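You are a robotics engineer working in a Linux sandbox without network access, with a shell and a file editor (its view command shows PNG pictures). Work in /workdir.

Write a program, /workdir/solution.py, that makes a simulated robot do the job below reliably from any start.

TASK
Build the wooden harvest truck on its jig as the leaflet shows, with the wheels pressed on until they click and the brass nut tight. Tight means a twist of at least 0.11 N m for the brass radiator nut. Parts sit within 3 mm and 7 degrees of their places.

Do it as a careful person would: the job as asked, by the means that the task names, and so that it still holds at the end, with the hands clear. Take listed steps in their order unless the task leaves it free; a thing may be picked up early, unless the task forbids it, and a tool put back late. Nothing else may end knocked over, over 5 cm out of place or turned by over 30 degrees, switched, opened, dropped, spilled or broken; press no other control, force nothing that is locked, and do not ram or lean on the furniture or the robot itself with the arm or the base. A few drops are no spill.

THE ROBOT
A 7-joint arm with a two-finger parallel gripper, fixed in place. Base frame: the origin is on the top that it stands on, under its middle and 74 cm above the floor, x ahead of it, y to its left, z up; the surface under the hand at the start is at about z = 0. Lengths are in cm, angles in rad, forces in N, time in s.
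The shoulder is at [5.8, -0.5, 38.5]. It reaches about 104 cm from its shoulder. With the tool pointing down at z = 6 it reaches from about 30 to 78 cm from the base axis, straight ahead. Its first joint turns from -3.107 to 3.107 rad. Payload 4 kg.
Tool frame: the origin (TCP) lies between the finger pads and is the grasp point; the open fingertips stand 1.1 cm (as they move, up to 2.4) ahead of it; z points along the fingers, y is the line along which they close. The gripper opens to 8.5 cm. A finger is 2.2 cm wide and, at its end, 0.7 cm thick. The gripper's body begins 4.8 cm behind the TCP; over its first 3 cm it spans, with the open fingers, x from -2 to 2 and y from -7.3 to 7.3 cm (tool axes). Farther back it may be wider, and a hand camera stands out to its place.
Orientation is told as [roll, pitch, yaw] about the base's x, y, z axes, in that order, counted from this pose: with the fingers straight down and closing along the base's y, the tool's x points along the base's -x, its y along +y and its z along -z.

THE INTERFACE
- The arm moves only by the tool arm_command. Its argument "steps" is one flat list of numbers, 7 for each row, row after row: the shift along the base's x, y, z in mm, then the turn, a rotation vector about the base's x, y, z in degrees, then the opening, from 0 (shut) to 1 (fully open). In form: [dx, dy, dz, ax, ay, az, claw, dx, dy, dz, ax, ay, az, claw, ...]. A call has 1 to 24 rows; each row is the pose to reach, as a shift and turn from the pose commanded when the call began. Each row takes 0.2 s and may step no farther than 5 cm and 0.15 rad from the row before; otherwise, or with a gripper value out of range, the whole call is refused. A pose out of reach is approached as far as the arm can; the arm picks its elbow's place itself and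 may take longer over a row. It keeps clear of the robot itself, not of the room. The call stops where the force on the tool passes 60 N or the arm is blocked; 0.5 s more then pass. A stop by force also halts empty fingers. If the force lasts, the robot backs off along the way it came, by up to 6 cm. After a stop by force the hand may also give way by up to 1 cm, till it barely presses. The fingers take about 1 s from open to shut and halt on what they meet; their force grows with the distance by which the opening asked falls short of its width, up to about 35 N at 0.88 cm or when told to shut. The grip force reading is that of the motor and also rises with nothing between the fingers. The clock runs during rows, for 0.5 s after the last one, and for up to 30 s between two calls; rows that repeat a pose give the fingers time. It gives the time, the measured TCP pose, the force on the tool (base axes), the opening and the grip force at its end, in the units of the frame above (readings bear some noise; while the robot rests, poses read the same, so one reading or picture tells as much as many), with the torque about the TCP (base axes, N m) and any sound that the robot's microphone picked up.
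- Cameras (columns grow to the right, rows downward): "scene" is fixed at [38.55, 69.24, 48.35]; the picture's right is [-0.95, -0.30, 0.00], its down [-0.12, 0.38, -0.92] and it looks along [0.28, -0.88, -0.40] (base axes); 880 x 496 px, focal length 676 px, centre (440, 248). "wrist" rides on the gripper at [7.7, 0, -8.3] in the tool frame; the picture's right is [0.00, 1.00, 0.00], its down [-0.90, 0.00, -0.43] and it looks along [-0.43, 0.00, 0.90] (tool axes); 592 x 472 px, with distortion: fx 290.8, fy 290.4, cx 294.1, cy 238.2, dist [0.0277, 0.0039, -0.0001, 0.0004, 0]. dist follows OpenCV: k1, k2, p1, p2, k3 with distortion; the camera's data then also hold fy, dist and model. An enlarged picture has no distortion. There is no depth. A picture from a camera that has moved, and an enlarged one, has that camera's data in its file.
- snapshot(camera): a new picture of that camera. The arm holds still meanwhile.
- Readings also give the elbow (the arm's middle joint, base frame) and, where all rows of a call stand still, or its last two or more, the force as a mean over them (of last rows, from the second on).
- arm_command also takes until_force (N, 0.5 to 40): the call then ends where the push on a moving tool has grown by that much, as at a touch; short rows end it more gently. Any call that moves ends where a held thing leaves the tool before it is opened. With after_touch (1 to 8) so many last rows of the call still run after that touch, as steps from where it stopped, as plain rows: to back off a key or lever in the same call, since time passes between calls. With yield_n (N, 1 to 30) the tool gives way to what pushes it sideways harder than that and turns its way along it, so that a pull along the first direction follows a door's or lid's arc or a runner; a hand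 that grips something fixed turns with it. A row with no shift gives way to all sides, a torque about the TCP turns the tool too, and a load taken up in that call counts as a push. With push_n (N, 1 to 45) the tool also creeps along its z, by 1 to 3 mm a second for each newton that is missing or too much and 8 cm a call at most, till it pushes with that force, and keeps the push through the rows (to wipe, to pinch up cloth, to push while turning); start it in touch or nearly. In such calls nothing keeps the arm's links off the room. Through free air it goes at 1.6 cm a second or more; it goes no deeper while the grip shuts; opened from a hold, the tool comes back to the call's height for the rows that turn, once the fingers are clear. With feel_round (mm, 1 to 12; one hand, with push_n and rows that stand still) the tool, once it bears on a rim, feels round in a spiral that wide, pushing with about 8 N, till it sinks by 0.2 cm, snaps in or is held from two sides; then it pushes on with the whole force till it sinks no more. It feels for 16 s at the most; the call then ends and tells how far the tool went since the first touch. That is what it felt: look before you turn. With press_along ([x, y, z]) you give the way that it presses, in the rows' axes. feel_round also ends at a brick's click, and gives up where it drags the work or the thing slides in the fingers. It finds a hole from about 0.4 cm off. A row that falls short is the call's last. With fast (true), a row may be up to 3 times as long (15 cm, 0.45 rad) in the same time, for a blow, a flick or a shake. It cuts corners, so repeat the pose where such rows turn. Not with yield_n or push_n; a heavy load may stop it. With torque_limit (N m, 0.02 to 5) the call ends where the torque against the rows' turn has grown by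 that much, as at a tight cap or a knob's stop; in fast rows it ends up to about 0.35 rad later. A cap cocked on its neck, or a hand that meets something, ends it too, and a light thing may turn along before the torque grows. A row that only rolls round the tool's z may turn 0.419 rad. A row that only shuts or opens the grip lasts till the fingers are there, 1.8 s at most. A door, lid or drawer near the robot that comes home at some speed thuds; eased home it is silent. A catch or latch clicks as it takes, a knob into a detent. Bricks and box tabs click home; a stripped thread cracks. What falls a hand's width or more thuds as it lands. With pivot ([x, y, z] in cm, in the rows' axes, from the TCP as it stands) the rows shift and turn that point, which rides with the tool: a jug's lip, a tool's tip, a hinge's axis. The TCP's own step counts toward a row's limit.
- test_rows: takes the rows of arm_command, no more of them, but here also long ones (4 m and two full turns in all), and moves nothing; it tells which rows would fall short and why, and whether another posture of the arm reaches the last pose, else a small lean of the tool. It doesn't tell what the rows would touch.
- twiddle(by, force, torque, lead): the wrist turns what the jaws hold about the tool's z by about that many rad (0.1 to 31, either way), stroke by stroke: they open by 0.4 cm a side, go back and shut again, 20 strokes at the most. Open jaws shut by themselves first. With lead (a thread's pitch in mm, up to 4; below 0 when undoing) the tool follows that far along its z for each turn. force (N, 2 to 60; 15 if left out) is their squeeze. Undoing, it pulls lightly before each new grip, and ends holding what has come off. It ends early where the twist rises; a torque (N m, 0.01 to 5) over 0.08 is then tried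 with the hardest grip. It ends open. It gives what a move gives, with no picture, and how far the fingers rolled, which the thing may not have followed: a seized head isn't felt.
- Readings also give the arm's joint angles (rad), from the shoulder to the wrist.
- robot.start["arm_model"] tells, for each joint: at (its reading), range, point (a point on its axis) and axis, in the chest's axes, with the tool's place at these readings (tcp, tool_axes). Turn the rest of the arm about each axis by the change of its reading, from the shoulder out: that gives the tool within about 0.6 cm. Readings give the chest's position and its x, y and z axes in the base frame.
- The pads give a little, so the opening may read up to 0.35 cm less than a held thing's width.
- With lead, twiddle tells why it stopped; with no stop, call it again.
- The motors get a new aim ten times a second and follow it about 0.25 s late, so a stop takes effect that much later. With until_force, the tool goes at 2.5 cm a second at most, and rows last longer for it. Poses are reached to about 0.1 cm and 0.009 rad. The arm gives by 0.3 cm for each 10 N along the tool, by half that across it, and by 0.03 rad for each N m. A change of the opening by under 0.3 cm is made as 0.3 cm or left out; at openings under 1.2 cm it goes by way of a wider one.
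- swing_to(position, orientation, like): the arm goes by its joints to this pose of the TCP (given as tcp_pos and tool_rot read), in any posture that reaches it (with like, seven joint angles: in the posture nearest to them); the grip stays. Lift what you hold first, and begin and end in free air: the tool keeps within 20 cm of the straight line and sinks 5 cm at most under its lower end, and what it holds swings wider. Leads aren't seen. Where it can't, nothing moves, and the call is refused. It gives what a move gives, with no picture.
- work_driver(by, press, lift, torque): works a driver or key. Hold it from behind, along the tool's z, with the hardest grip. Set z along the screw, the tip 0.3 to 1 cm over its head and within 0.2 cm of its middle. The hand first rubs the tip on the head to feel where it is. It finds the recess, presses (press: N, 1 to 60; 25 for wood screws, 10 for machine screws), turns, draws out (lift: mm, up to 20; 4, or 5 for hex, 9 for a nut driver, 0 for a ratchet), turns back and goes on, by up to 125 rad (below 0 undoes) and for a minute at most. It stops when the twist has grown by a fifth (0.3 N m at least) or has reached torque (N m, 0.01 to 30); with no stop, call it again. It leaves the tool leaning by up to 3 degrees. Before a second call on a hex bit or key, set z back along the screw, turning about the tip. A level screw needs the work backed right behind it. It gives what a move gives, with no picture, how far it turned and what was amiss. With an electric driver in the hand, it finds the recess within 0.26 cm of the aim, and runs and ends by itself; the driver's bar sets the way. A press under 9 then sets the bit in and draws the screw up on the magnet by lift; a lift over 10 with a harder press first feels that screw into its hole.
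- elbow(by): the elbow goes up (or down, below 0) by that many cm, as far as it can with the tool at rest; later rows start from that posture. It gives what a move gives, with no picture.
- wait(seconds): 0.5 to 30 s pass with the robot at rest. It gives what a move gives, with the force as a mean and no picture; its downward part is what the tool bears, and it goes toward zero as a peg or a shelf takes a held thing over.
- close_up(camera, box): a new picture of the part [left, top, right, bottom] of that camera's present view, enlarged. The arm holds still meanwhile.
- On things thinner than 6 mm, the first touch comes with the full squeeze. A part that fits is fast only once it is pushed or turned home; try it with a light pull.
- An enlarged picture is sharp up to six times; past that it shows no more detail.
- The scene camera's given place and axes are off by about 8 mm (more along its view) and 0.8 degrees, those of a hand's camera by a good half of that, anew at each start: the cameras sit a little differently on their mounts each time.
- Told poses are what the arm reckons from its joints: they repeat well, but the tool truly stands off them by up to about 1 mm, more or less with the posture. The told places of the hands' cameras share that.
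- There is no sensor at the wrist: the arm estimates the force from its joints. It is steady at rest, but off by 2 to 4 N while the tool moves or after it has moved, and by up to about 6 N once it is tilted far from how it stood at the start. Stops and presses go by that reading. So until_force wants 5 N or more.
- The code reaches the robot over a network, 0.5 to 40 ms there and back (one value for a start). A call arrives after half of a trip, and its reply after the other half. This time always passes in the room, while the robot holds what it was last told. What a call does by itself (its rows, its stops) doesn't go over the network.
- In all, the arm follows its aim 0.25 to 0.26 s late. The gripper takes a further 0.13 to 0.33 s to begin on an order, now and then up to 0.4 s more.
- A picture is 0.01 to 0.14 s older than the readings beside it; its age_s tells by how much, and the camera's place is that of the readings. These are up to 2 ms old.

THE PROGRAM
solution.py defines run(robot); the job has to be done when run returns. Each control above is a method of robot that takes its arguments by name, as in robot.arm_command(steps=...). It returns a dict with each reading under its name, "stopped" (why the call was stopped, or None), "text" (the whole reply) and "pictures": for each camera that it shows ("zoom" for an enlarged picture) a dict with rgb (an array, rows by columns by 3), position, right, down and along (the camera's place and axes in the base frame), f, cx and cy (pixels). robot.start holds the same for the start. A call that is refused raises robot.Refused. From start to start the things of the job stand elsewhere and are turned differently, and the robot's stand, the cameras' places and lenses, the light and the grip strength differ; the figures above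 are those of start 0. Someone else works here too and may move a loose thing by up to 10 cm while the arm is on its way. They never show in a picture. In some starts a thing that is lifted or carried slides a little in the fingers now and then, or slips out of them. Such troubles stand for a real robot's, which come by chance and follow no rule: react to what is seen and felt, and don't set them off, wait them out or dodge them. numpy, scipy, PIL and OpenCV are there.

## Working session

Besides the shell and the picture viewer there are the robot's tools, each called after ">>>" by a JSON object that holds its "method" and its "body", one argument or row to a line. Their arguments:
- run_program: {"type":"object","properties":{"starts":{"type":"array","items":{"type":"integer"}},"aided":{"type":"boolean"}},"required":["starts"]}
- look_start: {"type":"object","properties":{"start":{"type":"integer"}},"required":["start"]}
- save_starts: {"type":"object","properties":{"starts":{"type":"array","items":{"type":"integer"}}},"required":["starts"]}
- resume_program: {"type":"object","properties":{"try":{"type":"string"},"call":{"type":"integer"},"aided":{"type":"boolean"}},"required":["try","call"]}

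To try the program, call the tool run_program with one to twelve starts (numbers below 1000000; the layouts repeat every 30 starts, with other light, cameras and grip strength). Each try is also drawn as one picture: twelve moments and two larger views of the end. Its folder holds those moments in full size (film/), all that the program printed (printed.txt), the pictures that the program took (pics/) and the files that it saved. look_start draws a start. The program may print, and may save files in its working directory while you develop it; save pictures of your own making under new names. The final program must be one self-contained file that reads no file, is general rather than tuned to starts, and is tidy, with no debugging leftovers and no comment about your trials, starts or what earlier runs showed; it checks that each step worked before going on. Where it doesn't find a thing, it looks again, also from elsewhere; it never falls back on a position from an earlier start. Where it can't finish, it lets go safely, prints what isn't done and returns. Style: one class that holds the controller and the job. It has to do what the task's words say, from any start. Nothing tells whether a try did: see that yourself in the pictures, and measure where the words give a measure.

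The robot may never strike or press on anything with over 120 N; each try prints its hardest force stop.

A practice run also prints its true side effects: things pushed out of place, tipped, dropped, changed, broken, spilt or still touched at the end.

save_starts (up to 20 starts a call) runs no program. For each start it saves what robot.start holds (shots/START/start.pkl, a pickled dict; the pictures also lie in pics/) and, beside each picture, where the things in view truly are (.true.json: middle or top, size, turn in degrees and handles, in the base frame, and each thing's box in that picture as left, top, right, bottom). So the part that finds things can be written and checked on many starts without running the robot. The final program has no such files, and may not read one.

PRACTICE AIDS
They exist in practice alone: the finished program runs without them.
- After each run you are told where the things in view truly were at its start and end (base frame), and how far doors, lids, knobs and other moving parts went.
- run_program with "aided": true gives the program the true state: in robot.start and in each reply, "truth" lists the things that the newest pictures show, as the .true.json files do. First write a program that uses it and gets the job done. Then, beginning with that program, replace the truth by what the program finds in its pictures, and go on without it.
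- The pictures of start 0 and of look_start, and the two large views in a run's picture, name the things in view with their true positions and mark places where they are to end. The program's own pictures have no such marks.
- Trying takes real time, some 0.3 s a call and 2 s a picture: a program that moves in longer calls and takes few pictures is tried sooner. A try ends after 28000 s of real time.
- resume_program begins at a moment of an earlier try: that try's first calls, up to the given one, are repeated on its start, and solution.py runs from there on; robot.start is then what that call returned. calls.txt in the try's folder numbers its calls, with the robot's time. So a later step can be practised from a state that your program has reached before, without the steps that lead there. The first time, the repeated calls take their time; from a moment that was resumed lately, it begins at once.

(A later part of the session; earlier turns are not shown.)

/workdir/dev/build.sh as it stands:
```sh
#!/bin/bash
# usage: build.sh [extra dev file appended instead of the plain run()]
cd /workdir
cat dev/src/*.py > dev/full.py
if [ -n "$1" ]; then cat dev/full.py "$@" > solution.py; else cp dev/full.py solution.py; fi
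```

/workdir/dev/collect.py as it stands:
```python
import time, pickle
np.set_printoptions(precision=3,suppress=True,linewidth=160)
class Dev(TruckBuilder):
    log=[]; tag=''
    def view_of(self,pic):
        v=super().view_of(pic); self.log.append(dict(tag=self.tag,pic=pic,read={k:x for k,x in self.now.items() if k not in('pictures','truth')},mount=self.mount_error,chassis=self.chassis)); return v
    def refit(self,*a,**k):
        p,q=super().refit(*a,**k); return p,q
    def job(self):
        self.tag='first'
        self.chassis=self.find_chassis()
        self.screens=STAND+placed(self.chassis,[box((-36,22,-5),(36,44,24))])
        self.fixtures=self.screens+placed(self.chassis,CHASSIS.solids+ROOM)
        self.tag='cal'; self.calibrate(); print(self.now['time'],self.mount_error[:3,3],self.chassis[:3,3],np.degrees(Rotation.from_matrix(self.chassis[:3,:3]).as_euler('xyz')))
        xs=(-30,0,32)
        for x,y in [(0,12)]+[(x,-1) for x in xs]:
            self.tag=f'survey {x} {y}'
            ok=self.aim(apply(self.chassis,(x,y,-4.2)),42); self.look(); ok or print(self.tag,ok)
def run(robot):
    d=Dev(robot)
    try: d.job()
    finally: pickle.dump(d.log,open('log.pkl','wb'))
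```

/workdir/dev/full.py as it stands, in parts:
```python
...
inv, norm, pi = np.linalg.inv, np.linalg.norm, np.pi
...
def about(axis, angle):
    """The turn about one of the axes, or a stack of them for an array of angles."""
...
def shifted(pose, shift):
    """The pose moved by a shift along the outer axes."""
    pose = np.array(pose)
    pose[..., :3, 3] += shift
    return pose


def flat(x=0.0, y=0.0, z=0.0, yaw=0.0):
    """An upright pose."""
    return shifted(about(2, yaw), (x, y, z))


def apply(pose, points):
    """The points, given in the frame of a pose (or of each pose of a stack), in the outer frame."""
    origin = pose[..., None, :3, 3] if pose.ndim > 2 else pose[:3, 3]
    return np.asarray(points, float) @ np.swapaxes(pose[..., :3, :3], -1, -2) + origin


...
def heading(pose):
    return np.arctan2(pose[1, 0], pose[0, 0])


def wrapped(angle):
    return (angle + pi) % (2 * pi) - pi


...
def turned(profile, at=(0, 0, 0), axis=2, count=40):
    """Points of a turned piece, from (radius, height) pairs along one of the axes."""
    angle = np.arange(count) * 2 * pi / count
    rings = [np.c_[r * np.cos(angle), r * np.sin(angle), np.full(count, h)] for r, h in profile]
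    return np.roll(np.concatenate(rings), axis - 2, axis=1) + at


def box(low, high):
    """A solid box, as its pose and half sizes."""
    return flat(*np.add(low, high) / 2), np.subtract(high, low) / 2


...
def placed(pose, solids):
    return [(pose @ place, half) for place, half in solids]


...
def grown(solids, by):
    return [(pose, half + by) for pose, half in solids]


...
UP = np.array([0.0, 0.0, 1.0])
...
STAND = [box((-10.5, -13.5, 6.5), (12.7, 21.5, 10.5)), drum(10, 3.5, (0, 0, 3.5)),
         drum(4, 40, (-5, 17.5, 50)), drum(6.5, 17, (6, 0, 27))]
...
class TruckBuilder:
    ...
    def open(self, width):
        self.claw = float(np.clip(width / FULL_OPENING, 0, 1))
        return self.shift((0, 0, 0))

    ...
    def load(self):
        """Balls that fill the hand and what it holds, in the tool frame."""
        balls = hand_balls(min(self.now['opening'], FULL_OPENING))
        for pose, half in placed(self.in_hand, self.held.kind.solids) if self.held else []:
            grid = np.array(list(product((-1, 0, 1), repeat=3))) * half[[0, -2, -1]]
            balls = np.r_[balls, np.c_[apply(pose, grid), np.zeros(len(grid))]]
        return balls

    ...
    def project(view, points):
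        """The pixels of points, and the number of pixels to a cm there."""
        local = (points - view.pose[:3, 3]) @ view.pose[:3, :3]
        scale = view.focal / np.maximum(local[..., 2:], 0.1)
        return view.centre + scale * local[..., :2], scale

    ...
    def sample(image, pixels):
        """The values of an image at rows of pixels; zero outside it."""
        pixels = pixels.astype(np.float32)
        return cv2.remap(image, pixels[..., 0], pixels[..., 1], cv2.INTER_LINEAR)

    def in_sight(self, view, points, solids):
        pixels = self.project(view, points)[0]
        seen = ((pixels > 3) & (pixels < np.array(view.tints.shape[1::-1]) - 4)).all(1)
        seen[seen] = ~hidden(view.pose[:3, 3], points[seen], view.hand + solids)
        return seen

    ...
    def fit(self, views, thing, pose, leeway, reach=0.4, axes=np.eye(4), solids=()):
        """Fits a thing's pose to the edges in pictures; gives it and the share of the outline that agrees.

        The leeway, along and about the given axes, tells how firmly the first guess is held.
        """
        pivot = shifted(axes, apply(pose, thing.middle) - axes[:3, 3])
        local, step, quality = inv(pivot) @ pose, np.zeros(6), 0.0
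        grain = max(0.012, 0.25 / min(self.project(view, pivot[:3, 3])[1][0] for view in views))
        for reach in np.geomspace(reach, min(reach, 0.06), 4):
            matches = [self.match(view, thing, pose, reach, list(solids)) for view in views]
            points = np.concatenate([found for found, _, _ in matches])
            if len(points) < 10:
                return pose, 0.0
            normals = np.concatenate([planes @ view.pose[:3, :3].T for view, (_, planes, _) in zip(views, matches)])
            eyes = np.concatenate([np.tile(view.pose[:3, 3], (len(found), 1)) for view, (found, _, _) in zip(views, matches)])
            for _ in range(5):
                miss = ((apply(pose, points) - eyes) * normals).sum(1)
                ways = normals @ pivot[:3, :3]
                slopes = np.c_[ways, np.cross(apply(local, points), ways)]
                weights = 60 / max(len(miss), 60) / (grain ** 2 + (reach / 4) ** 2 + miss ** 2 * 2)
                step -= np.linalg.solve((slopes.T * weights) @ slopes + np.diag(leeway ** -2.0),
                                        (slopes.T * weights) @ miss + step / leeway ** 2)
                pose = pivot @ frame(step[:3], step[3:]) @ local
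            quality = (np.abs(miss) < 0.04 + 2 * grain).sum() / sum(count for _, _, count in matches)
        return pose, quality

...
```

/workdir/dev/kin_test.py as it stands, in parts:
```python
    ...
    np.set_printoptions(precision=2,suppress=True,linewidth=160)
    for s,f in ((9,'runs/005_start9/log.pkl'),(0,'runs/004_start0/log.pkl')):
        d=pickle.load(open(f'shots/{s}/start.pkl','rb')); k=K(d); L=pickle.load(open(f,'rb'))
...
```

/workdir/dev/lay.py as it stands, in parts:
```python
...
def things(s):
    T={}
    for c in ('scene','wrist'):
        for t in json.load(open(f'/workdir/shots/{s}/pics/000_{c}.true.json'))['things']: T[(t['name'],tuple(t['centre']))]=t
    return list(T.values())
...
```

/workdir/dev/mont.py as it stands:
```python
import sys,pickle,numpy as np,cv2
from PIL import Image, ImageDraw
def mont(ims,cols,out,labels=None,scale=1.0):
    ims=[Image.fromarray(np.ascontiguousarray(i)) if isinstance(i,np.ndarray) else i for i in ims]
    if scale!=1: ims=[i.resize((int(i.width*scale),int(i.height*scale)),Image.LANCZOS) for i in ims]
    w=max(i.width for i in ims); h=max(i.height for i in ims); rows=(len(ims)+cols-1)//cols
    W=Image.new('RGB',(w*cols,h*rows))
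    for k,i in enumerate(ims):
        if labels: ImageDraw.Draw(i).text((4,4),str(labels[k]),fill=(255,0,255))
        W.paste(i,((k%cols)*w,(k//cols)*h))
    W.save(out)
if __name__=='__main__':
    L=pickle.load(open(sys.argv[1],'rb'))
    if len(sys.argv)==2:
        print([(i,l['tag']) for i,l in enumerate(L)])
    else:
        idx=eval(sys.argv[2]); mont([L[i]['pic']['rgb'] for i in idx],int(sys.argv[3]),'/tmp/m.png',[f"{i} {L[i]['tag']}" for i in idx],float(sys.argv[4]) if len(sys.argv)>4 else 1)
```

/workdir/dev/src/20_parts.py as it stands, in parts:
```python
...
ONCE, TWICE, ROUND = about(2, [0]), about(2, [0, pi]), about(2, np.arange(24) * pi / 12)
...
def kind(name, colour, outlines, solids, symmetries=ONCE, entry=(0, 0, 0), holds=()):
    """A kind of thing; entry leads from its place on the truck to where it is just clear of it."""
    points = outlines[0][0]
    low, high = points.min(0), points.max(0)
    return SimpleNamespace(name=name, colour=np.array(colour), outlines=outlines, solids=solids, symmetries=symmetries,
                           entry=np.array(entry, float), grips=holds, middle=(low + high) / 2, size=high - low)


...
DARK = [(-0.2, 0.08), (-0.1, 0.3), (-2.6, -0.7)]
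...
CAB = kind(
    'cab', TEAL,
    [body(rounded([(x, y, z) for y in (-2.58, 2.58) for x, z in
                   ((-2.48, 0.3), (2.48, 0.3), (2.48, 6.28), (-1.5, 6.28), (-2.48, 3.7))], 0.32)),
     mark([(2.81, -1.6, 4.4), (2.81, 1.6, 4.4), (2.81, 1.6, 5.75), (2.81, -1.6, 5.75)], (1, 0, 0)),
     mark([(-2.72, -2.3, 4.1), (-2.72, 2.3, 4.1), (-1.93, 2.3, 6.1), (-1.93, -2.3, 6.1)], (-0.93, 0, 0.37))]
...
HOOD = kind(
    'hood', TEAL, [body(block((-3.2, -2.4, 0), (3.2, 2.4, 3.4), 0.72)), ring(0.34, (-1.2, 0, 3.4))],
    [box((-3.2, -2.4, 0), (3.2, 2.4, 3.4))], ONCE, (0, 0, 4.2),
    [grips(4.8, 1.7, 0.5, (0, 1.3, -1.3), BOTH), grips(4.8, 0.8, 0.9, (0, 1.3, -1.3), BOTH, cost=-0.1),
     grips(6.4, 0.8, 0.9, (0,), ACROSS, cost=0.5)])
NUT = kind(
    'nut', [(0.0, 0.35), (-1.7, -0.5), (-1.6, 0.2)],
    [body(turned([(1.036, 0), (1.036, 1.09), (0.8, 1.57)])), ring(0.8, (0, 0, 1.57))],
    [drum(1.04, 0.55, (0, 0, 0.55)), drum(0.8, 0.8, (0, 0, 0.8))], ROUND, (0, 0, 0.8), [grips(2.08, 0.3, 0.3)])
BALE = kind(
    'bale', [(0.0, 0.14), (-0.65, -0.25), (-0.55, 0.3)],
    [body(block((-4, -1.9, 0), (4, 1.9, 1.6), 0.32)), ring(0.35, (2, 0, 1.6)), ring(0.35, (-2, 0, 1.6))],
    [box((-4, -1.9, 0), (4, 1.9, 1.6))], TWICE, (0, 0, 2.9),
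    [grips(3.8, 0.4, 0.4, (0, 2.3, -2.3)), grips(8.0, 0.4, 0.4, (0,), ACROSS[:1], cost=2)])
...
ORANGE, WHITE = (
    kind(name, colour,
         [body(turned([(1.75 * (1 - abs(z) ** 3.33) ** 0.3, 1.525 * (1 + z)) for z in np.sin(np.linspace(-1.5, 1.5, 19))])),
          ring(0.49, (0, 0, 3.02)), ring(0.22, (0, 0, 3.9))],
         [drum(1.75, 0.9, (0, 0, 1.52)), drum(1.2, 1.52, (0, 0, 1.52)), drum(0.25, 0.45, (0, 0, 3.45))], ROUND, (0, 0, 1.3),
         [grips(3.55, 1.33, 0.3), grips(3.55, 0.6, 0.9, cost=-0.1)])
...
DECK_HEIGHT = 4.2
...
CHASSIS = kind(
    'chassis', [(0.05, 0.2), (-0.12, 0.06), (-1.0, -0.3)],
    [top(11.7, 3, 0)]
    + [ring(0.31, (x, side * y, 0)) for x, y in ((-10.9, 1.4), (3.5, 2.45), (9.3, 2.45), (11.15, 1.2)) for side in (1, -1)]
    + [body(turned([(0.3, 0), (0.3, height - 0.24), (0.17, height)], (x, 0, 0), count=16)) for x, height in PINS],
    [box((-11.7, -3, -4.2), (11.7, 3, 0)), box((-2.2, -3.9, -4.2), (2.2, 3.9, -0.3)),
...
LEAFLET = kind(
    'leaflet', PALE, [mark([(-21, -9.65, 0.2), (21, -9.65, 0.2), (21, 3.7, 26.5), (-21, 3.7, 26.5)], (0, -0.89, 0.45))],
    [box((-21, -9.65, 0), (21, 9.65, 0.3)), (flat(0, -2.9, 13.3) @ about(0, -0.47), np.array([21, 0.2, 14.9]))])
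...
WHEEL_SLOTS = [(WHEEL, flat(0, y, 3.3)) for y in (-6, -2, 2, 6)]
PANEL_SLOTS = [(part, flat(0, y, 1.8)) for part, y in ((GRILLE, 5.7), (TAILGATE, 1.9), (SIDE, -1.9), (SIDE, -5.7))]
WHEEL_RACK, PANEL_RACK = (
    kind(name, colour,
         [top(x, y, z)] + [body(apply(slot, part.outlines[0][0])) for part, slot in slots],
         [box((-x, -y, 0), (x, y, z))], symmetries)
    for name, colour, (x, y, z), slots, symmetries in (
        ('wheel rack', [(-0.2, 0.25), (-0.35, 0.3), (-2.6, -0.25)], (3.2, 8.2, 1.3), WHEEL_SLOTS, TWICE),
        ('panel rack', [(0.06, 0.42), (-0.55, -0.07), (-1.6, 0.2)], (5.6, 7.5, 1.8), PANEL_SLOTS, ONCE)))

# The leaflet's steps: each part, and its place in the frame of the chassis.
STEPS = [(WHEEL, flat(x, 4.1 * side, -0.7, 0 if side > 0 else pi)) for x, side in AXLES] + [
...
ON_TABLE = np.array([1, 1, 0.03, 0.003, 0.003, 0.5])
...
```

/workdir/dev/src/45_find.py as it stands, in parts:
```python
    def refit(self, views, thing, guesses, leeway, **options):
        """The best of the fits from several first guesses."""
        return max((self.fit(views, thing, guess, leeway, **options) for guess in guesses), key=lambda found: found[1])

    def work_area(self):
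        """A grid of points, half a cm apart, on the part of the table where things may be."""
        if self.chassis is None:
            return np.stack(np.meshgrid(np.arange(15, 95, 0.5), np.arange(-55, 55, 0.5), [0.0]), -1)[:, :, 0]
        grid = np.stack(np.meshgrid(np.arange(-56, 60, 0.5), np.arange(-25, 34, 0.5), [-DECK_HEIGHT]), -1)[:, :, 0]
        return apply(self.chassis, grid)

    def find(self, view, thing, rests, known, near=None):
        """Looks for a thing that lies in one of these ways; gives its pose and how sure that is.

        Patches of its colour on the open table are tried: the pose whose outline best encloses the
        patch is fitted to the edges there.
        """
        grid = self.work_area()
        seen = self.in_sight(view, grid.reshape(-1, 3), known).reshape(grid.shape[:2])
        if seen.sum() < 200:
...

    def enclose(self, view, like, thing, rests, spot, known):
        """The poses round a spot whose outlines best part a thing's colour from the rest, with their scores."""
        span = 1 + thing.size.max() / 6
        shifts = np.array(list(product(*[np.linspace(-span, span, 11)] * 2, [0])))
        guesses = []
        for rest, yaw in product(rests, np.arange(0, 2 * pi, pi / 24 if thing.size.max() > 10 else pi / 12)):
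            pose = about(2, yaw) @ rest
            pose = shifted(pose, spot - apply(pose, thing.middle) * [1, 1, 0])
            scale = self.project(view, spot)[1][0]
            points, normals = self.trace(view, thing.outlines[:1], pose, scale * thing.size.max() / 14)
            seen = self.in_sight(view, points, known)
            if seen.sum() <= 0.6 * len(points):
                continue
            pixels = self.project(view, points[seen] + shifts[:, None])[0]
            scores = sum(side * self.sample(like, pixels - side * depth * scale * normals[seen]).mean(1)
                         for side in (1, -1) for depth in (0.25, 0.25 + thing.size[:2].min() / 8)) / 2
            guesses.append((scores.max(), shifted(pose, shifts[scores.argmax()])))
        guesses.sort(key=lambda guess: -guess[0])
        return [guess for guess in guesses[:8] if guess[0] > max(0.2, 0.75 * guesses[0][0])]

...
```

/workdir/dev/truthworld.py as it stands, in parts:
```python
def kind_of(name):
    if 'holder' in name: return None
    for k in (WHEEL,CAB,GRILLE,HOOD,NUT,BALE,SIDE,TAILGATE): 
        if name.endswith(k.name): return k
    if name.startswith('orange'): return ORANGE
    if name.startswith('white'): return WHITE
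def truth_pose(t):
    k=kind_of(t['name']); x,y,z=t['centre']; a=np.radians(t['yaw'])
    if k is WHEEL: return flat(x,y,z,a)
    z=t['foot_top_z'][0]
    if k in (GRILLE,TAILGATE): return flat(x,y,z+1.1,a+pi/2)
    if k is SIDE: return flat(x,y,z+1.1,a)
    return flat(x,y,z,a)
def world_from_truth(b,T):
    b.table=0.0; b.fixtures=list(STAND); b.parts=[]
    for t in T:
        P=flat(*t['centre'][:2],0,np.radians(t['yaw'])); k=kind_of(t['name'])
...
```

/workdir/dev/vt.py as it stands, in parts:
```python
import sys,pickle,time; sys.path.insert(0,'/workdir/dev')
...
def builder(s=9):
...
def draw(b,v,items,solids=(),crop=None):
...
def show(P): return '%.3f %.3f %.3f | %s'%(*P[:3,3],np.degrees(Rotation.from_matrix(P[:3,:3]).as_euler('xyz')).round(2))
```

View /tmp/m.png

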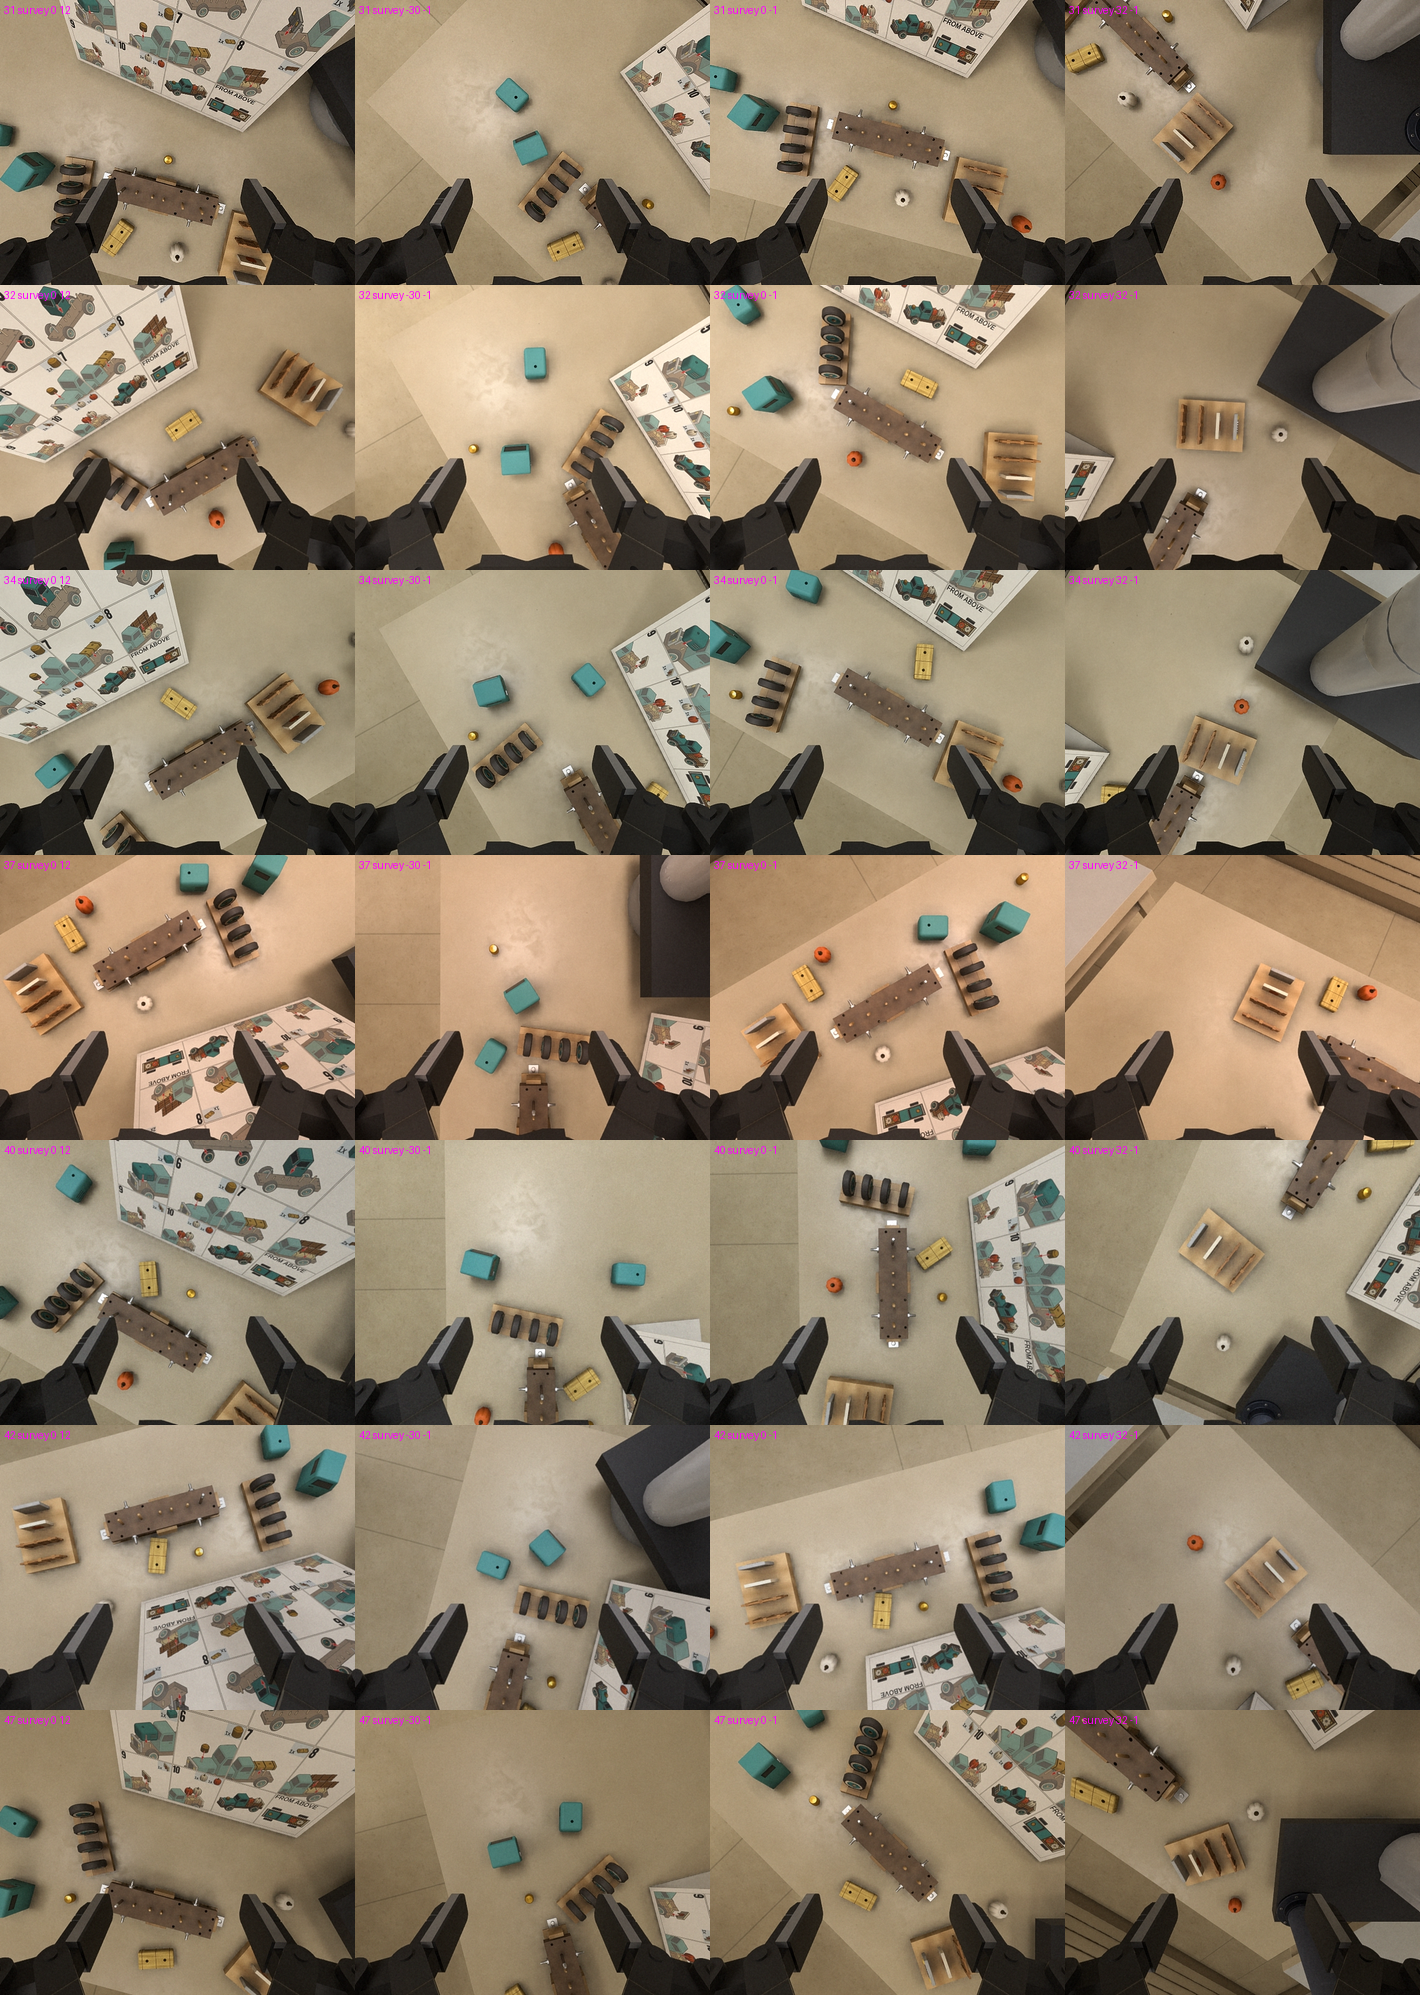

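```bash
cd /workdir; python3 - <<'E'
p='dev/src/45_find.py'; s=open(p).read()
a=s.index("    def find(self"); b=s.index("    def enclose(self")
s=s[:a]+'''    def likeness(self, view, thing, known):
        """How well each pixel has a thing's colour, and where the work area is in open view."""
        grid = self.work_area()
        seen = self.in_sight(view, grid.reshape(-1, 3), known).reshape(grid.shape[:2])
        if seen.sum() < 200:
            return np.zeros(view.tints.shape[:2], np.float32), seen
        table = self.sample(view.tints, self.project(view, grid)[0])[seen]
        tints = view.tints - np.median(table[table[:, 2] >= np.percentile(table[:, 2], 40)], 0)
        off = np.maximum(thing.colour[:, 0] - tints, tints - thing.colour[:, 1]).clip(0) / [0.02, 0.02, 0.12]
        return cv2.GaussianBlur(np.exp(-0.5 * (off ** 2).sum(2)).astype(np.float32), (0, 0), 1.2), seen

    def find(self, view, thing, rests, known):
        """Looks for a thing that lies in one of these ways; gives its pose and how sure that is.

        Patches of its colour on the open table are tried: the pose whose outline best encloses the
        patch is fitted to the edges there.
        """
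        grid = self.work_area()
        like, seen = self.likeness(view, thing, known)
        height = apply(rests[0], thing.middle)[2]
        cover = self.sample(like, self.project(view, grid + height * UP)[0]) * seen
        cover = cv2.GaussianBlur(cover, (0, 0), 0.5 * np.sqrt(thing.size[0] * thing.size[1]))
        best = None, 0.0
        for _ in range(4):
            peak = np.unravel_index(cover.argmax(), cover.shape)
            if cover[peak] < 0.12:
                break
            for share, guess in self.enclose(view, like, thing, rests, grid[peak], known):
                pose, quality = self.fit([view], thing, guess, ON_TABLE, 0.6, solids=known)
                if quality * min(share / 0.6, 1) + 0.05 * share > best[1]:
                    best = pose, quality * min(share / 0.6, 1) + 0.05 * share
            cover[norm(grid - grid[peak], axis=2) < 2 + thing.size.max() / 3] = 0
        return best

'''+s[b:]
s+='''    def find_leaflet(self, views):
        """The pose behind the chassis at which the leaflet's rim is palest against its surroundings."""
        x, y, yaw = np.meshgrid(np.arange(-21, 22, 1.5), np.arange(22, 39, 1.0), np.radians(np.arange(-27, 28, 3)))
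        poses = self.chassis @ shifted(about(2, yaw.ravel()), np.c_[x.ravel(), y.ravel(), np.full(x.size, -DECK_HEIGHT)])
        rim = LEAFLET.outlines[0][0]
        scores = 0
        for view in views:
            like = self.likeness(view, LEAFLET, self.screens)[0]
            inner, outer = (self.sample(like, self.project(view, apply(poses, rim + share * (rim - LEAFLET.middle)))[0])
                            for share in (-0.07, 0.07))
            scores += (inner - outer).sum(1)
        return self.refit(views, LEAFLET, poses[np.argsort(-scores)[:6]], ON_TABLE, reach=1.0)

'''
open(p,'w').write(s)
E
dev/build.sh dev/collect.py
cat > dev/survey_test.py <<'E'
exec(open('/workdir/dev/vt.py').read())
from lay import things
import glob
ims=[];lab=[]
for f in sys.argv[1:]:
    s=int(f.split('start')[1].split('/')[0]); L=[l for l in pickle.load(open(f+'/log.pkl','rb')) if l['tag'].startswith('survey')]
    if not L: continue
    b=builder(s%30); b.chassis=L[0]['chassis']; b.mount_error=L[0]['mount']; b.screens=STAND+placed(b.chassis,[box((-36,22,-5),(36,44,24))])
    T=things(s%30); V=[view(b,l) for l in L]
    def err(th,p):
        c=[t for t in T if (kind_of(t['name']) is th) or (th is LEAFLET and 'leaflet' in t['name']) or (th is WHEEL_RACK and 'wheel holder' in t['name']) or (th is PANEL_RACK and 'rail holder' in t['name'])]
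        if p is None: return '-'
        if not c: return '?%.0f,%.0f'%tuple(p[:2,3])
        return '%.1f/%.0f'%(norm(p[:2,3]-c[0]['centre'][:2]),np.degrees(wrapped(heading(p)-np.radians(c[0]['yaw']))))
    t=time.time(); p,q=b.find_leaflet(V[:1]); print(s,'leaflet',err(LEAFLET,p),round(q,2),round(time.time()-t,1))
    known=STAND+placed(b.chassis,grown(CHASSIS.solids,.3))+placed(p,grown(LEAFLET.solids,.5)); items=[(LEAFLET,p)]
    for th in (WHEEL_RACK,PANEL_RACK,CAB,HOOD,BALE,ORANGE,WHITE,NUT):
        t=time.time(); R=[b.find(v,th,[np.eye(4)],known) for v in V]
        print('   %-14s'%th.name,' | '.join('%10s %.2f'%(err(th,p),q) for p,q in R),round(time.time()-t,1))
        p,q=max(R,key=lambda r:r[1])
        if p is not None:
            items.append((th,p)); known=known+placed(p,grown(th.solids,.3))
            for k,sl in (WHEEL_SLOTS if th is WHEEL_RACK else PANEL_SLOTS if th is PANEL_RACK else []): known+=placed(p@sl,grown(k.solids,.3))
    ims+= [draw(b,v,items) for v in V]; lab+=[s]*len(V)
mont(ims,4,'/tmp/m.png',lab,0.6)
E
python3 dev/survey_test.py runs/007_start8 runs/008_start3[1247] runs/008_start4?
```

```text
8 leaflet 0.1/-0 1.0 0.2
   wheel rack         ?34,33 0.34 |     ?35,31 0.18 |     ?34,33 0.38 |     ?57,76 0.10 1.9
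   panel rack         ?42,75 0.59 |          - 0.00 |     ?42,75 0.47 |     ?41,76 0.52 3.3
   cab                0.8/19 0.37 |     0.1/-1 1.04 |     0.3/-0 1.04 |          - 0.00 1.9
   hood            19.4/-164 0.36 |      0.1/0 0.99 |     0.3/-1 0.90 |          - 0.00 1.4
   bale                0.2/0 0.83 |          - 0.00 |      0.1/0 0.78 |      0.1/0 0.76 1.4
   orange pumpkin     0.1/66 1.00 |     0.2/-9 1.02 |     0.1/97 1.00 |          - 0.00 0.9
   white pumpkin    24.3/-58 0.09 |    46.3/88 0.02 |   24.9/149 0.26 |     8.9/87 0.01 1.9
   nut                0.1/10 0.85 |          - 0.00 |     0.1/32 0.86 |          - 0.00 0.9
31 leaflet 0.1/1 0.68 0.1
   wheel rack         ?13,-8 0.15 |    ?69,-15 0.17 |    ?67,-13 0.48 |    ?19,-10 0.25 1.6
   panel rack              - 0.00 |    ?66,-13 0.22 |     ?39,16 0.46 |     ?39,17 0.97 2.4
   cab                 0.2/1 1.04 |      0.1/1 1.04 |      0.1/0 1.01 |          - 0.00 2.1
   hood             13.4/149 0.35 |     0.0/-0 1.04 |    0.2/179 1.04 |          - 0.00 1.4
   bale             0.2/-179 0.96 |     0.9/20 0.39 |    0.1/180 0.96 |   0.3/-179 0.98 1.3
   orange pumpkin          - 0.00 |          - 0.00 |          - 0.00 |    0.1/-34 1.02 0.6
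   white pumpkin   25.9/-112 0.01 |  46.3/-112 0.01 |   26.2/126 0.22 |     9.0/95 0.12 1.7
   nut                0.1/75 0.97 |          - 0.00 |    0.1/117 0.83 |    0.1/105 1.00 0.9
32 leaflet ?63,-42 0.81 0.1
   wheel rack       5.5/-103 0.16 |    8.8/177 0.12 |   0.9/-179 0.27 |  51.2/-176 0.19 1.8
   panel rack        ?24,-19 0.55 |          - 0.00 |    ?24,-19 0.57 |    ?24,-18 0.91 2.3
   cab                     - 0.00 |      0.3/1 1.03 |      0.5/1 1.02 |          - 0.00 1.4
   hood                    - 0.00 |      0.1/2 0.85 |      0.7/3 0.96 |          - 0.00 1.1
   bale             0.2/-179 0.89 |          - 0.00 |   0.1/-179 0.97 |          - 0.00 1.1
   orange pumpkin     0.5/61 0.04 |          - 0.00 |    0.3/170 1.02 |          - 0.00 0.7
   white pumpkin   47.3/-136 0.18 |          - 0.00 |   58.4/-72 0.01 |    22.8/82 0.09 1.8
   nut                     - 0.00 |    0.3/-57 0.75 |   0.6/-132 1.00 |          - 0.00 0.9
34 leaflet ?65,-43 0.9 0.1
   wheel rack       48.4/-93 0.16 |   1.3/-177 0.15 |   1.6/-177 0.34 |   45.8/-93 0.13 1.9
   panel rack        ?31,-11 0.59 |     ?78,-3 0.11 |    ?32,-12 0.49 |    ?31,-11 0.92 2.5
   cab              22.5/-72 0.29 |     0.0/-0 1.04 |     0.1/-0 0.82 |          - 0.00 1.4
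   hood               0.0/-0 0.90 |     0.0/-1 1.04 |     0.1/-0 1.02 |          - 0.00 1.4
   bale             0.1/-180 1.04 |          - 0.00 |    0.1/180 0.94 |          - 0.00 1.0
   orange pumpkin     0.2/18 1.01 |          - 0.00 |          - 0.00 |    0.1/138 1.04 0.9
   white pumpkin     62.0/77 0.01 |    84.2/92 0.02 |    68.3/62 0.01 |    39.4/77 0.02 1.6
   nut                     - 0.00 |    0.1/-51 0.83 |     0.1/58 1.00 |          - 0.00 0.8
37 leaflet ?0,48 0.89 0.1
   wheel rack         0.4/-2 0.40 |    18.9/90 0.12 |      0.4/4 0.32 |   73.6/-83 0.08 1.7
   panel rack         ?37,77 0.58 |          - 0.00 |     ?38,78 0.27 |     ?37,78 0.94 2.8
   cab                0.5/-2 1.00 |    1.0/179 0.79 |     0.5/-1 1.00 |          - 0.00 2.0
   hood               0.4/-0 0.88 |      0.1/0 0.85 |     0.3/-0 0.75 |          - 0.00 2.0
   bale               0.3/-1 0.99 |          - 0.00 |    0.1/180 0.87 |     0.3/-1 0.91 1.1
   orange pumpkin      0.2/3 1.02 |          - 0.00 |     0.0/-1 0.97 |   0.3/-120 1.02 1.0
   white pumpkin    20.4/-39 0.21 |     49.6/3 0.01 |     23.9/9 0.23 |    5.4/-13 0.01 1.9
   nut                     - 0.00 |     0.1/47 0.87 |   0.5/-165 0.97 |          - 0.00 0.7
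40 leaflet ?47,4 0.69 0.1
   wheel rack         ?69,38 0.28 |     ?70,35 0.15 |     ?68,37 0.49 |     ?20,39 0.12 1.6
   panel rack      37.9/-131 0.09 |     47.4/5 0.14 |          - 0.00 |   0.0/-179 0.91 1.8
   cab                31.7/8 0.47 |      0.2/0 1.01 |          - 0.00 |          - 0.00 1.5
   hood                0.4/1 0.84 |      0.2/2 0.86 |   32.6/-39 0.30 |          - 0.00 1.5
   bale                0.0/0 0.79 |      0.4/0 0.97 |      0.2/1 0.78 |          - 0.00 1.2
   orange pumpkin    0.3/-54 1.01 |          - 0.00 |     0.1/40 0.97 |          - 0.00 0.7
   white pumpkin   63.9/-149 0.20 |          - 0.00 |    62.3/51 0.09 |   36.8/102 0.09 1.7
   nut               0.1/157 0.69 |          - 0.00 |   0.2/-177 0.72 |   0.3/-102 0.97 0.8
42 leaflet 0.3/0 0.84 0.1
   wheel rack          ?34,9 0.31 |      ?32,7 0.25 |      ?35,9 0.27 |    ?104,37 0.15 1.7
   panel rack         ?73,37 0.49 |      ?35,8 0.12 |     ?74,38 0.75 |     ?74,37 0.89 2.6
   cab                 0.4/1 1.03 |      0.1/0 0.96 |      0.4/1 0.99 |          - 0.00 1.9
   hood               0.4/-1 0.92 |     0.2/-0 0.85 |      0.3/1 0.90 |          - 0.00 1.6
   bale             0.2/-179 0.69 |          - 0.00 |      0.2/1 0.69 |          - 0.00 1.0
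   orange pumpkin          - 0.00 |          - 0.00 |          - 0.00 |    0.1/-88 1.00 0.6
   white pumpkin   35.6/-118 0.14 |   60.6/163 0.02 |  45.7/-166 0.02 |   0.3/-157 0.75 1.8
   nut              0.0/-163 0.63 |    0.3/145 0.04 |    0.2/148 0.86 |          - 0.00 0.9
47 leaflet 0.2/-1 0.81 0.1
   wheel rack         ?46,55 0.35 |     ?46,58 0.15 |     ?-0,41 0.22 |    ?-32,27 0.23 1.5
   panel rack              - 0.00 |     ?44,56 0.18 |      ?1,42 0.24 |      ?2,36 0.90 1.6
   cab                0.2/-1 0.84 |     0.2/-1 1.00 |     0.2/-1 1.01 |          - 0.00 1.7
   hood               0.3/-0 0.99 |      0.0/1 0.96 |   16.4/120 0.74 |          - 0.00 1.2
   bale              0.1/180 0.90 |          - 0.00 |   0.1/-180 0.83 |      0.7/0 0.72 1.2
   orange pumpkin          - 0.00 |          - 0.00 |          - 0.00 |     0.2/23 0.92 0.7
   white pumpkin    40.7/-69 0.22 |   65.2/-73 0.01 |   51.4/113 0.08 |   26.9/-37 0.12 1.8
   nut               0.2/146 0.97 |    0.2/173 0.79 |    0.2/-29 0.93 |          - 0.00 0.8
```

```bash
cd /workdir; cat > /tmp/t2.py <<'E'
exec(open('/workdir/dev/vt.py').read())
from lay import things
ims=[]
for s in (31,32,34,37,40,42,47):
    L=[l for l in pickle.load(open(f'runs/008_start{s}/log.pkl','rb')) if l['tag'].startswith('survey')]
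    b=builder(s%30); b.chassis=L[0]['chassis']; b.mount_error=L[0]['mount']; b.screens=STAND+placed(b.chassis,[box((-36,22,-5),(36,44,24))])
    T=things(s%30); V=[view(b,l) for l in L]
    W=[t for t in T if t['name'].endswith('truck wheel')]; c=np.mean([t['centre'] for t in W],0); P=flat(c[0],c[1],0,np.radians(W[0]['yaw']))
    v=V[1]; p,q=b.fit([v],WHEEL_RACK,P,ON_TABLE,.6); print(s,len(W),show(inv(P)@p),q)
    u=b.project(v,c)[0].astype(int); im=draw(b,v,[(WHEEL_RACK,P)]); 
    crop=lambda im,u,r:cv2.resize(cv2.getRectSubPix(im,(2*r,2*r),tuple(map(float,u))),(200,200),interpolation=cv2.INTER_CUBIC)
    ims+=[crop(v.rgb,u,70),crop(im,u,70),crop((b.likeness(v,WHEEL_RACK,b.screens)[0][...,None].repeat(3,2)*255).astype(np.uint8),u,70)]
    w=[t for t in T if t['name'].startswith('white')]
    if not w: ims+=[ims[-1]*0]*3; continue
    c=np.array(w[0]['centre']); vs=[v for v in V if b.in_sight(v,c[None],STAND)[0]]; v=min(vs,key=lambda v:norm(b.project(v,c)[0]-v.centre))
    u=b.project(v,c)[0]; grid=b.work_area(); like,seen=b.likeness(v,WHITE,b.screens); table=b.sample(v.tints,b.project(v,grid)[0])[seen]; t=v.tints-np.median(table[table[:,2]>=np.percentile(table[:,2],40)],0)
    ringp=b.project(v,turned([(1.1,2.6)],(c[0],c[1],0)))[0][None]; x=b.sample(t,ringp)[0]; print('    white',np.percentile(x,[10,50,90],axis=0).T.ravel())
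    ims+=[crop(v.rgb,u,30),crop(draw(b,v,[(WHITE,flat(c[0],c[1]))]),u,30),crop((like[...,None].repeat(3,2)*255).astype(np.uint8),u,30)]
mont(ims,6,'/tmp/m.png')
E
python3 /tmp/t2.py
```

```text
31 4 0.043 0.121 0.005 | [0.05 0.05 0.36] 0.9117647058823529
    white [-0.044 -0.036 -0.027  0.073  0.084  0.088  0.206  0.236  0.284]
32 4 0.093 0.286 0.007 | [-0.06  0.01  0.32] 0.8260869565217391
    white [-0.039 -0.034 -0.026  0.067  0.089  0.102  0.039  0.157  0.245]
34 4 -0.086 -0.005 0.005 | [0.04 0.08 0.04] 0.762589928057554
    white [-0.036 -0.031 -0.025  0.068  0.081  0.089  0.122  0.164  0.201]
37 4 0.064 0.001 -0.002 | [ 0.03  0.03 -0.6 ] 0.796875
    white [-0.087 -0.042 -0.03   0.06   0.071  0.079  0.168  0.198  0.243]
40 4 -0.091 0.190 -0.009 | [0.06 0.03 0.75] 0.8478260869565217
    white [-0.034 -0.025 -0.015  0.066  0.078  0.091  0.079  0.157  0.222]
42 4 -0.237 0.146 -0.009 | [0.05 0.08 0.52] 0.7605633802816901
    white [-0.036 -0.021 -0.012  0.024  0.061  0.076 -0.086  0.032  0.126]
47 4 -0.138 -0.155 -0.011 | [-0.04  0.03 -0.42] 0.7931034482758621
    white [-0.038 -0.033 -0.026  0.074  0.091  0.104  0.094  0.193  0.259]
```

View /tmp/m.png

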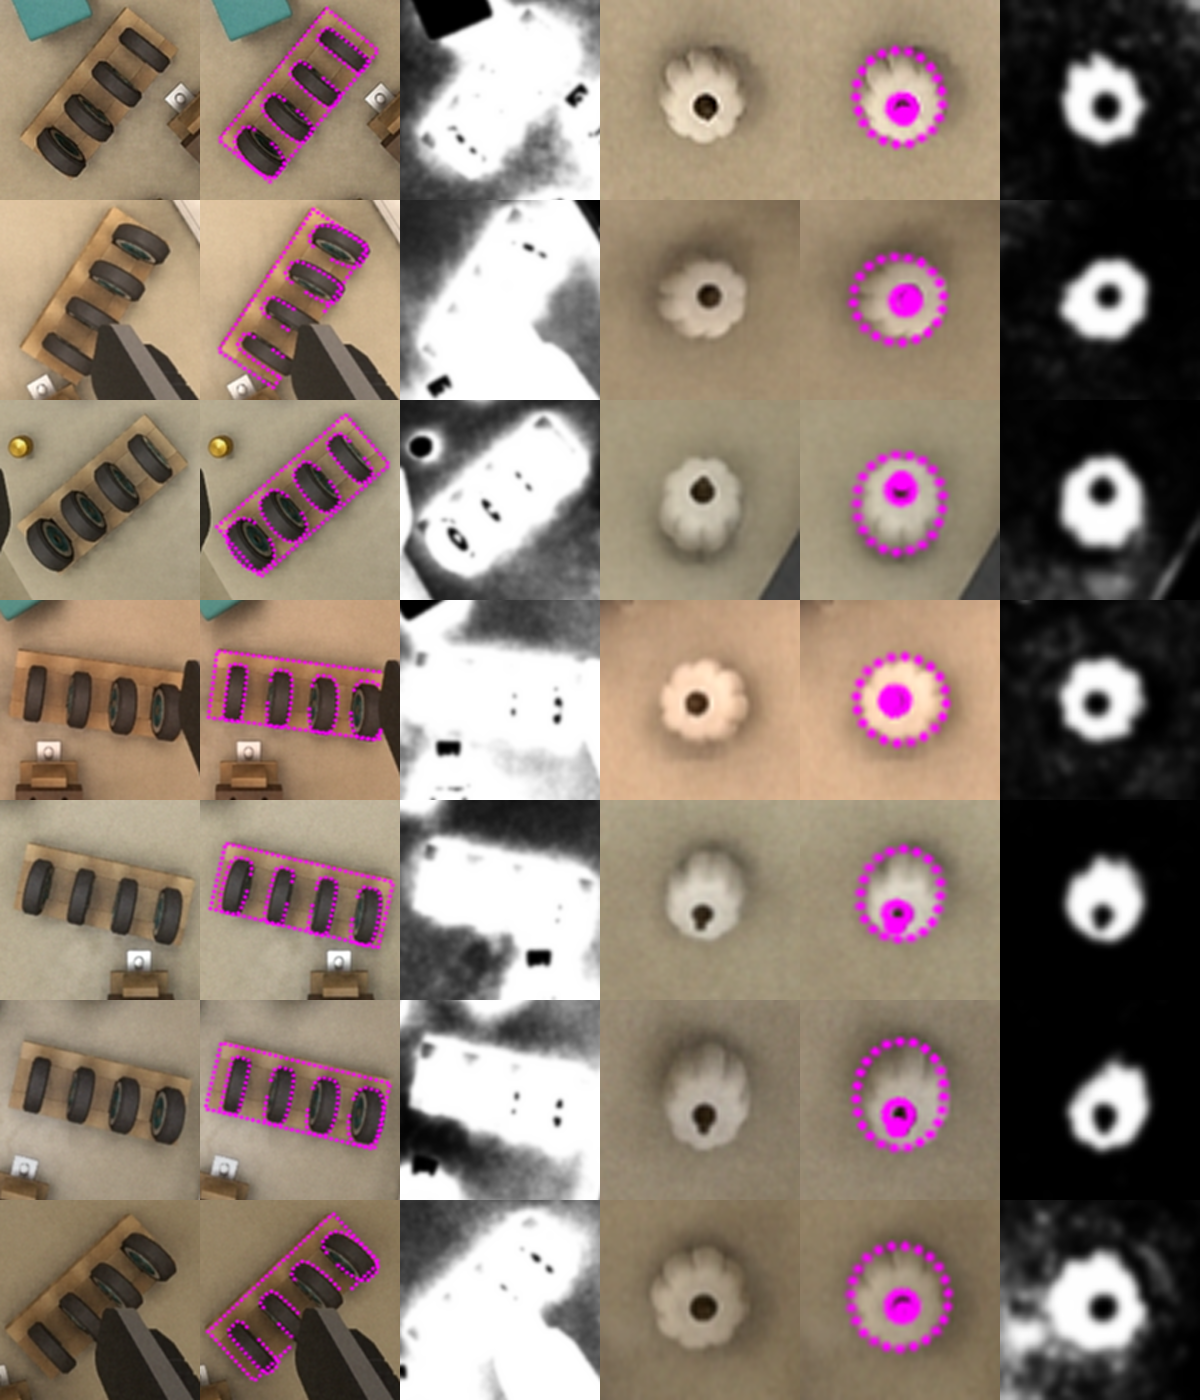

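```bash
cd /workdir; python3 - <<'E'
p='dev/src/45_find.py'; s=open(p).read()
s=s.replace("""        cover = cv2.GaussianBlur(cover, (0, 0), 0.5 * np.sqrt(thing.size[0] * thing.size[1]))
""","""        spread = np.sqrt(thing.size[0] * thing.size[1])
        cover = cv2.GaussianBlur(cover, (0, 0), 0.55 * spread) - cv2.GaussianBlur(cover, (0, 0), 1.5 * spread)
""").replace("cover[peak] < 0.12","cover[peak] < 0.06").replace("for _ in range(4):\n            peak","for _ in range(5):\n            peak")
s=s.replace("thing.outlines[:1], pose","thing.patches, pose")
s=s.replace("for depth in (0.25, 0.25 + thing.size[:2].min() / 8)) / 2","for depth in (0.25, min(0.25 + thing.size[:2].min() / 8, 0.7))) / 2")
s=s.replace("np.linspace(-span, span, 11)","np.linspace(-span, span, 13)")
open(p,'w').write(s)
p='dev/src/20_parts.py'; s=open(p).read()
s=s.replace("entry=np.array(entry, float), grips=holds,","patches=outlines[:1], entry=np.array(entry, float), grips=holds,\n                          ")
s=s.replace("('wheel rack', [(-0.2, 0.25), (-0.35, 0.3), (-2.6, -0.25)],","('wheel rack', DARK,")
s=s.replace("PANEL_SLOTS, ONCE)))\n","PANEL_SLOTS, ONCE)))\nWHEEL_RACK.patches = WHEEL_RACK.outlines[1:]\n")
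open(p,'w').write(s)
E
dev/build.sh dev/collect.py; python3 dev/survey_test.py runs/007_start8 runs/008_start3[1247] runs/008_start4? | grep -v -e cab -e hood -e orange -e nut -e bale
```

```text
8 leaflet 0.1/-0 1.0 0.2
   wheel rack         ?34,32 0.95 |     ?35,32 0.82 |     ?34,32 0.87 |          - 0.00 1.9
   panel rack         ?42,75 0.70 |          - 0.00 |     ?42,75 0.76 |     ?42,75 0.92 2.8
   white pumpkin      0.2/16 0.79 |    46.3/88 0.02 |   0.1/-106 0.77 |     8.9/71 0.01 2.4
31 leaflet 0.1/1 0.68 0.1
   wheel rack        ?65,-17 0.38 |    ?68,-14 0.94 |    ?68,-14 0.98 |          - 0.00 1.9
   panel rack              - 0.00 |          - 0.00 |     ?39,16 0.45 |     ?39,17 0.97 2.0
   white pumpkin     24.9/86 0.25 |    49.7/96 0.07 |    0.1/133 0.88 |  11.6/-127 0.02 2.3
32 leaflet ?63,-42 0.81 0.1
   wheel rack        3.8/-37 0.14 |   0.3/-180 0.87 |      0.2/1 0.55 |          - 0.00 1.5
   panel rack        ?25,-18 0.41 |          - 0.00 |    ?24,-18 0.62 |    ?24,-18 0.91 2.9
   white pumpkin     47.3/49 0.16 |   79.2/-72 0.01 |    52.8/84 0.08 |     0.2/41 0.83 2.1
34 leaflet ?65,-43 0.9 0.1
   wheel rack              - 0.00 |   0.2/-177 0.55 |    0.1/180 0.92 |          - 0.00 1.3
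   panel rack        ?31,-11 0.56 |          - 0.00 |    ?33,-13 0.33 |    ?31,-11 0.93 2.8
   white pumpkin    56.5/106 0.12 |   61.6/-75 0.28 |  39.4/-131 0.17 |   0.1/-167 0.86 2.8
37 leaflet ?0,48 0.89 0.1
   wheel rack         0.3/-0 0.67 |    0.2/179 0.88 |     0.3/-1 0.91 |          - 0.00 2.4
   panel rack         ?37,77 0.37 |          - 0.00 |     ?39,76 0.33 |     ?37,78 0.93 3.1
   white pumpkin       0.1/8 0.81 |     42.1/3 0.01 |      0.2/7 0.73 |    5.1/-28 0.01 2.8
40 leaflet ?47,4 0.69 0.1
   wheel rack         ?68,37 0.53 |     ?68,36 0.89 |     ?68,37 0.87 |          - 0.00 2.1
   panel rack        39.3/47 0.10 |          - 0.00 |    39.7/49 0.09 |   0.0/-179 0.92 1.7
   white pumpkin     63.8/48 0.19 |   70.6/108 0.14 |    61.9/93 0.30 |   0.2/-170 0.85 2.6
42 leaflet 0.3/0 0.84 0.1
   wheel rack          ?34,8 0.90 |      ?33,8 0.82 |      ?33,8 0.87 |          - 0.00 1.9
   panel rack         ?73,37 0.44 |          - 0.00 |     ?74,38 0.67 |     ?74,37 0.90 2.6
   white pumpkin    35.8/-53 0.19 |  36.7/-139 0.29 |   0.4/-102 0.80 |   0.3/-157 0.75 2.9
47 leaflet 0.2/-1 0.81 0.1
   wheel rack         ?46,56 0.85 |     ?46,56 0.84 |     ?46,56 0.58 |          - 0.00 1.8
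   panel rack              - 0.00 |          - 0.00 |     ?-0,46 0.15 |      ?2,36 0.59 1.6
   white pumpkin     38.2/36 0.32 |   65.1/-73 0.01 |    51.1/86 0.12 |    0.1/154 0.88 2.5
```

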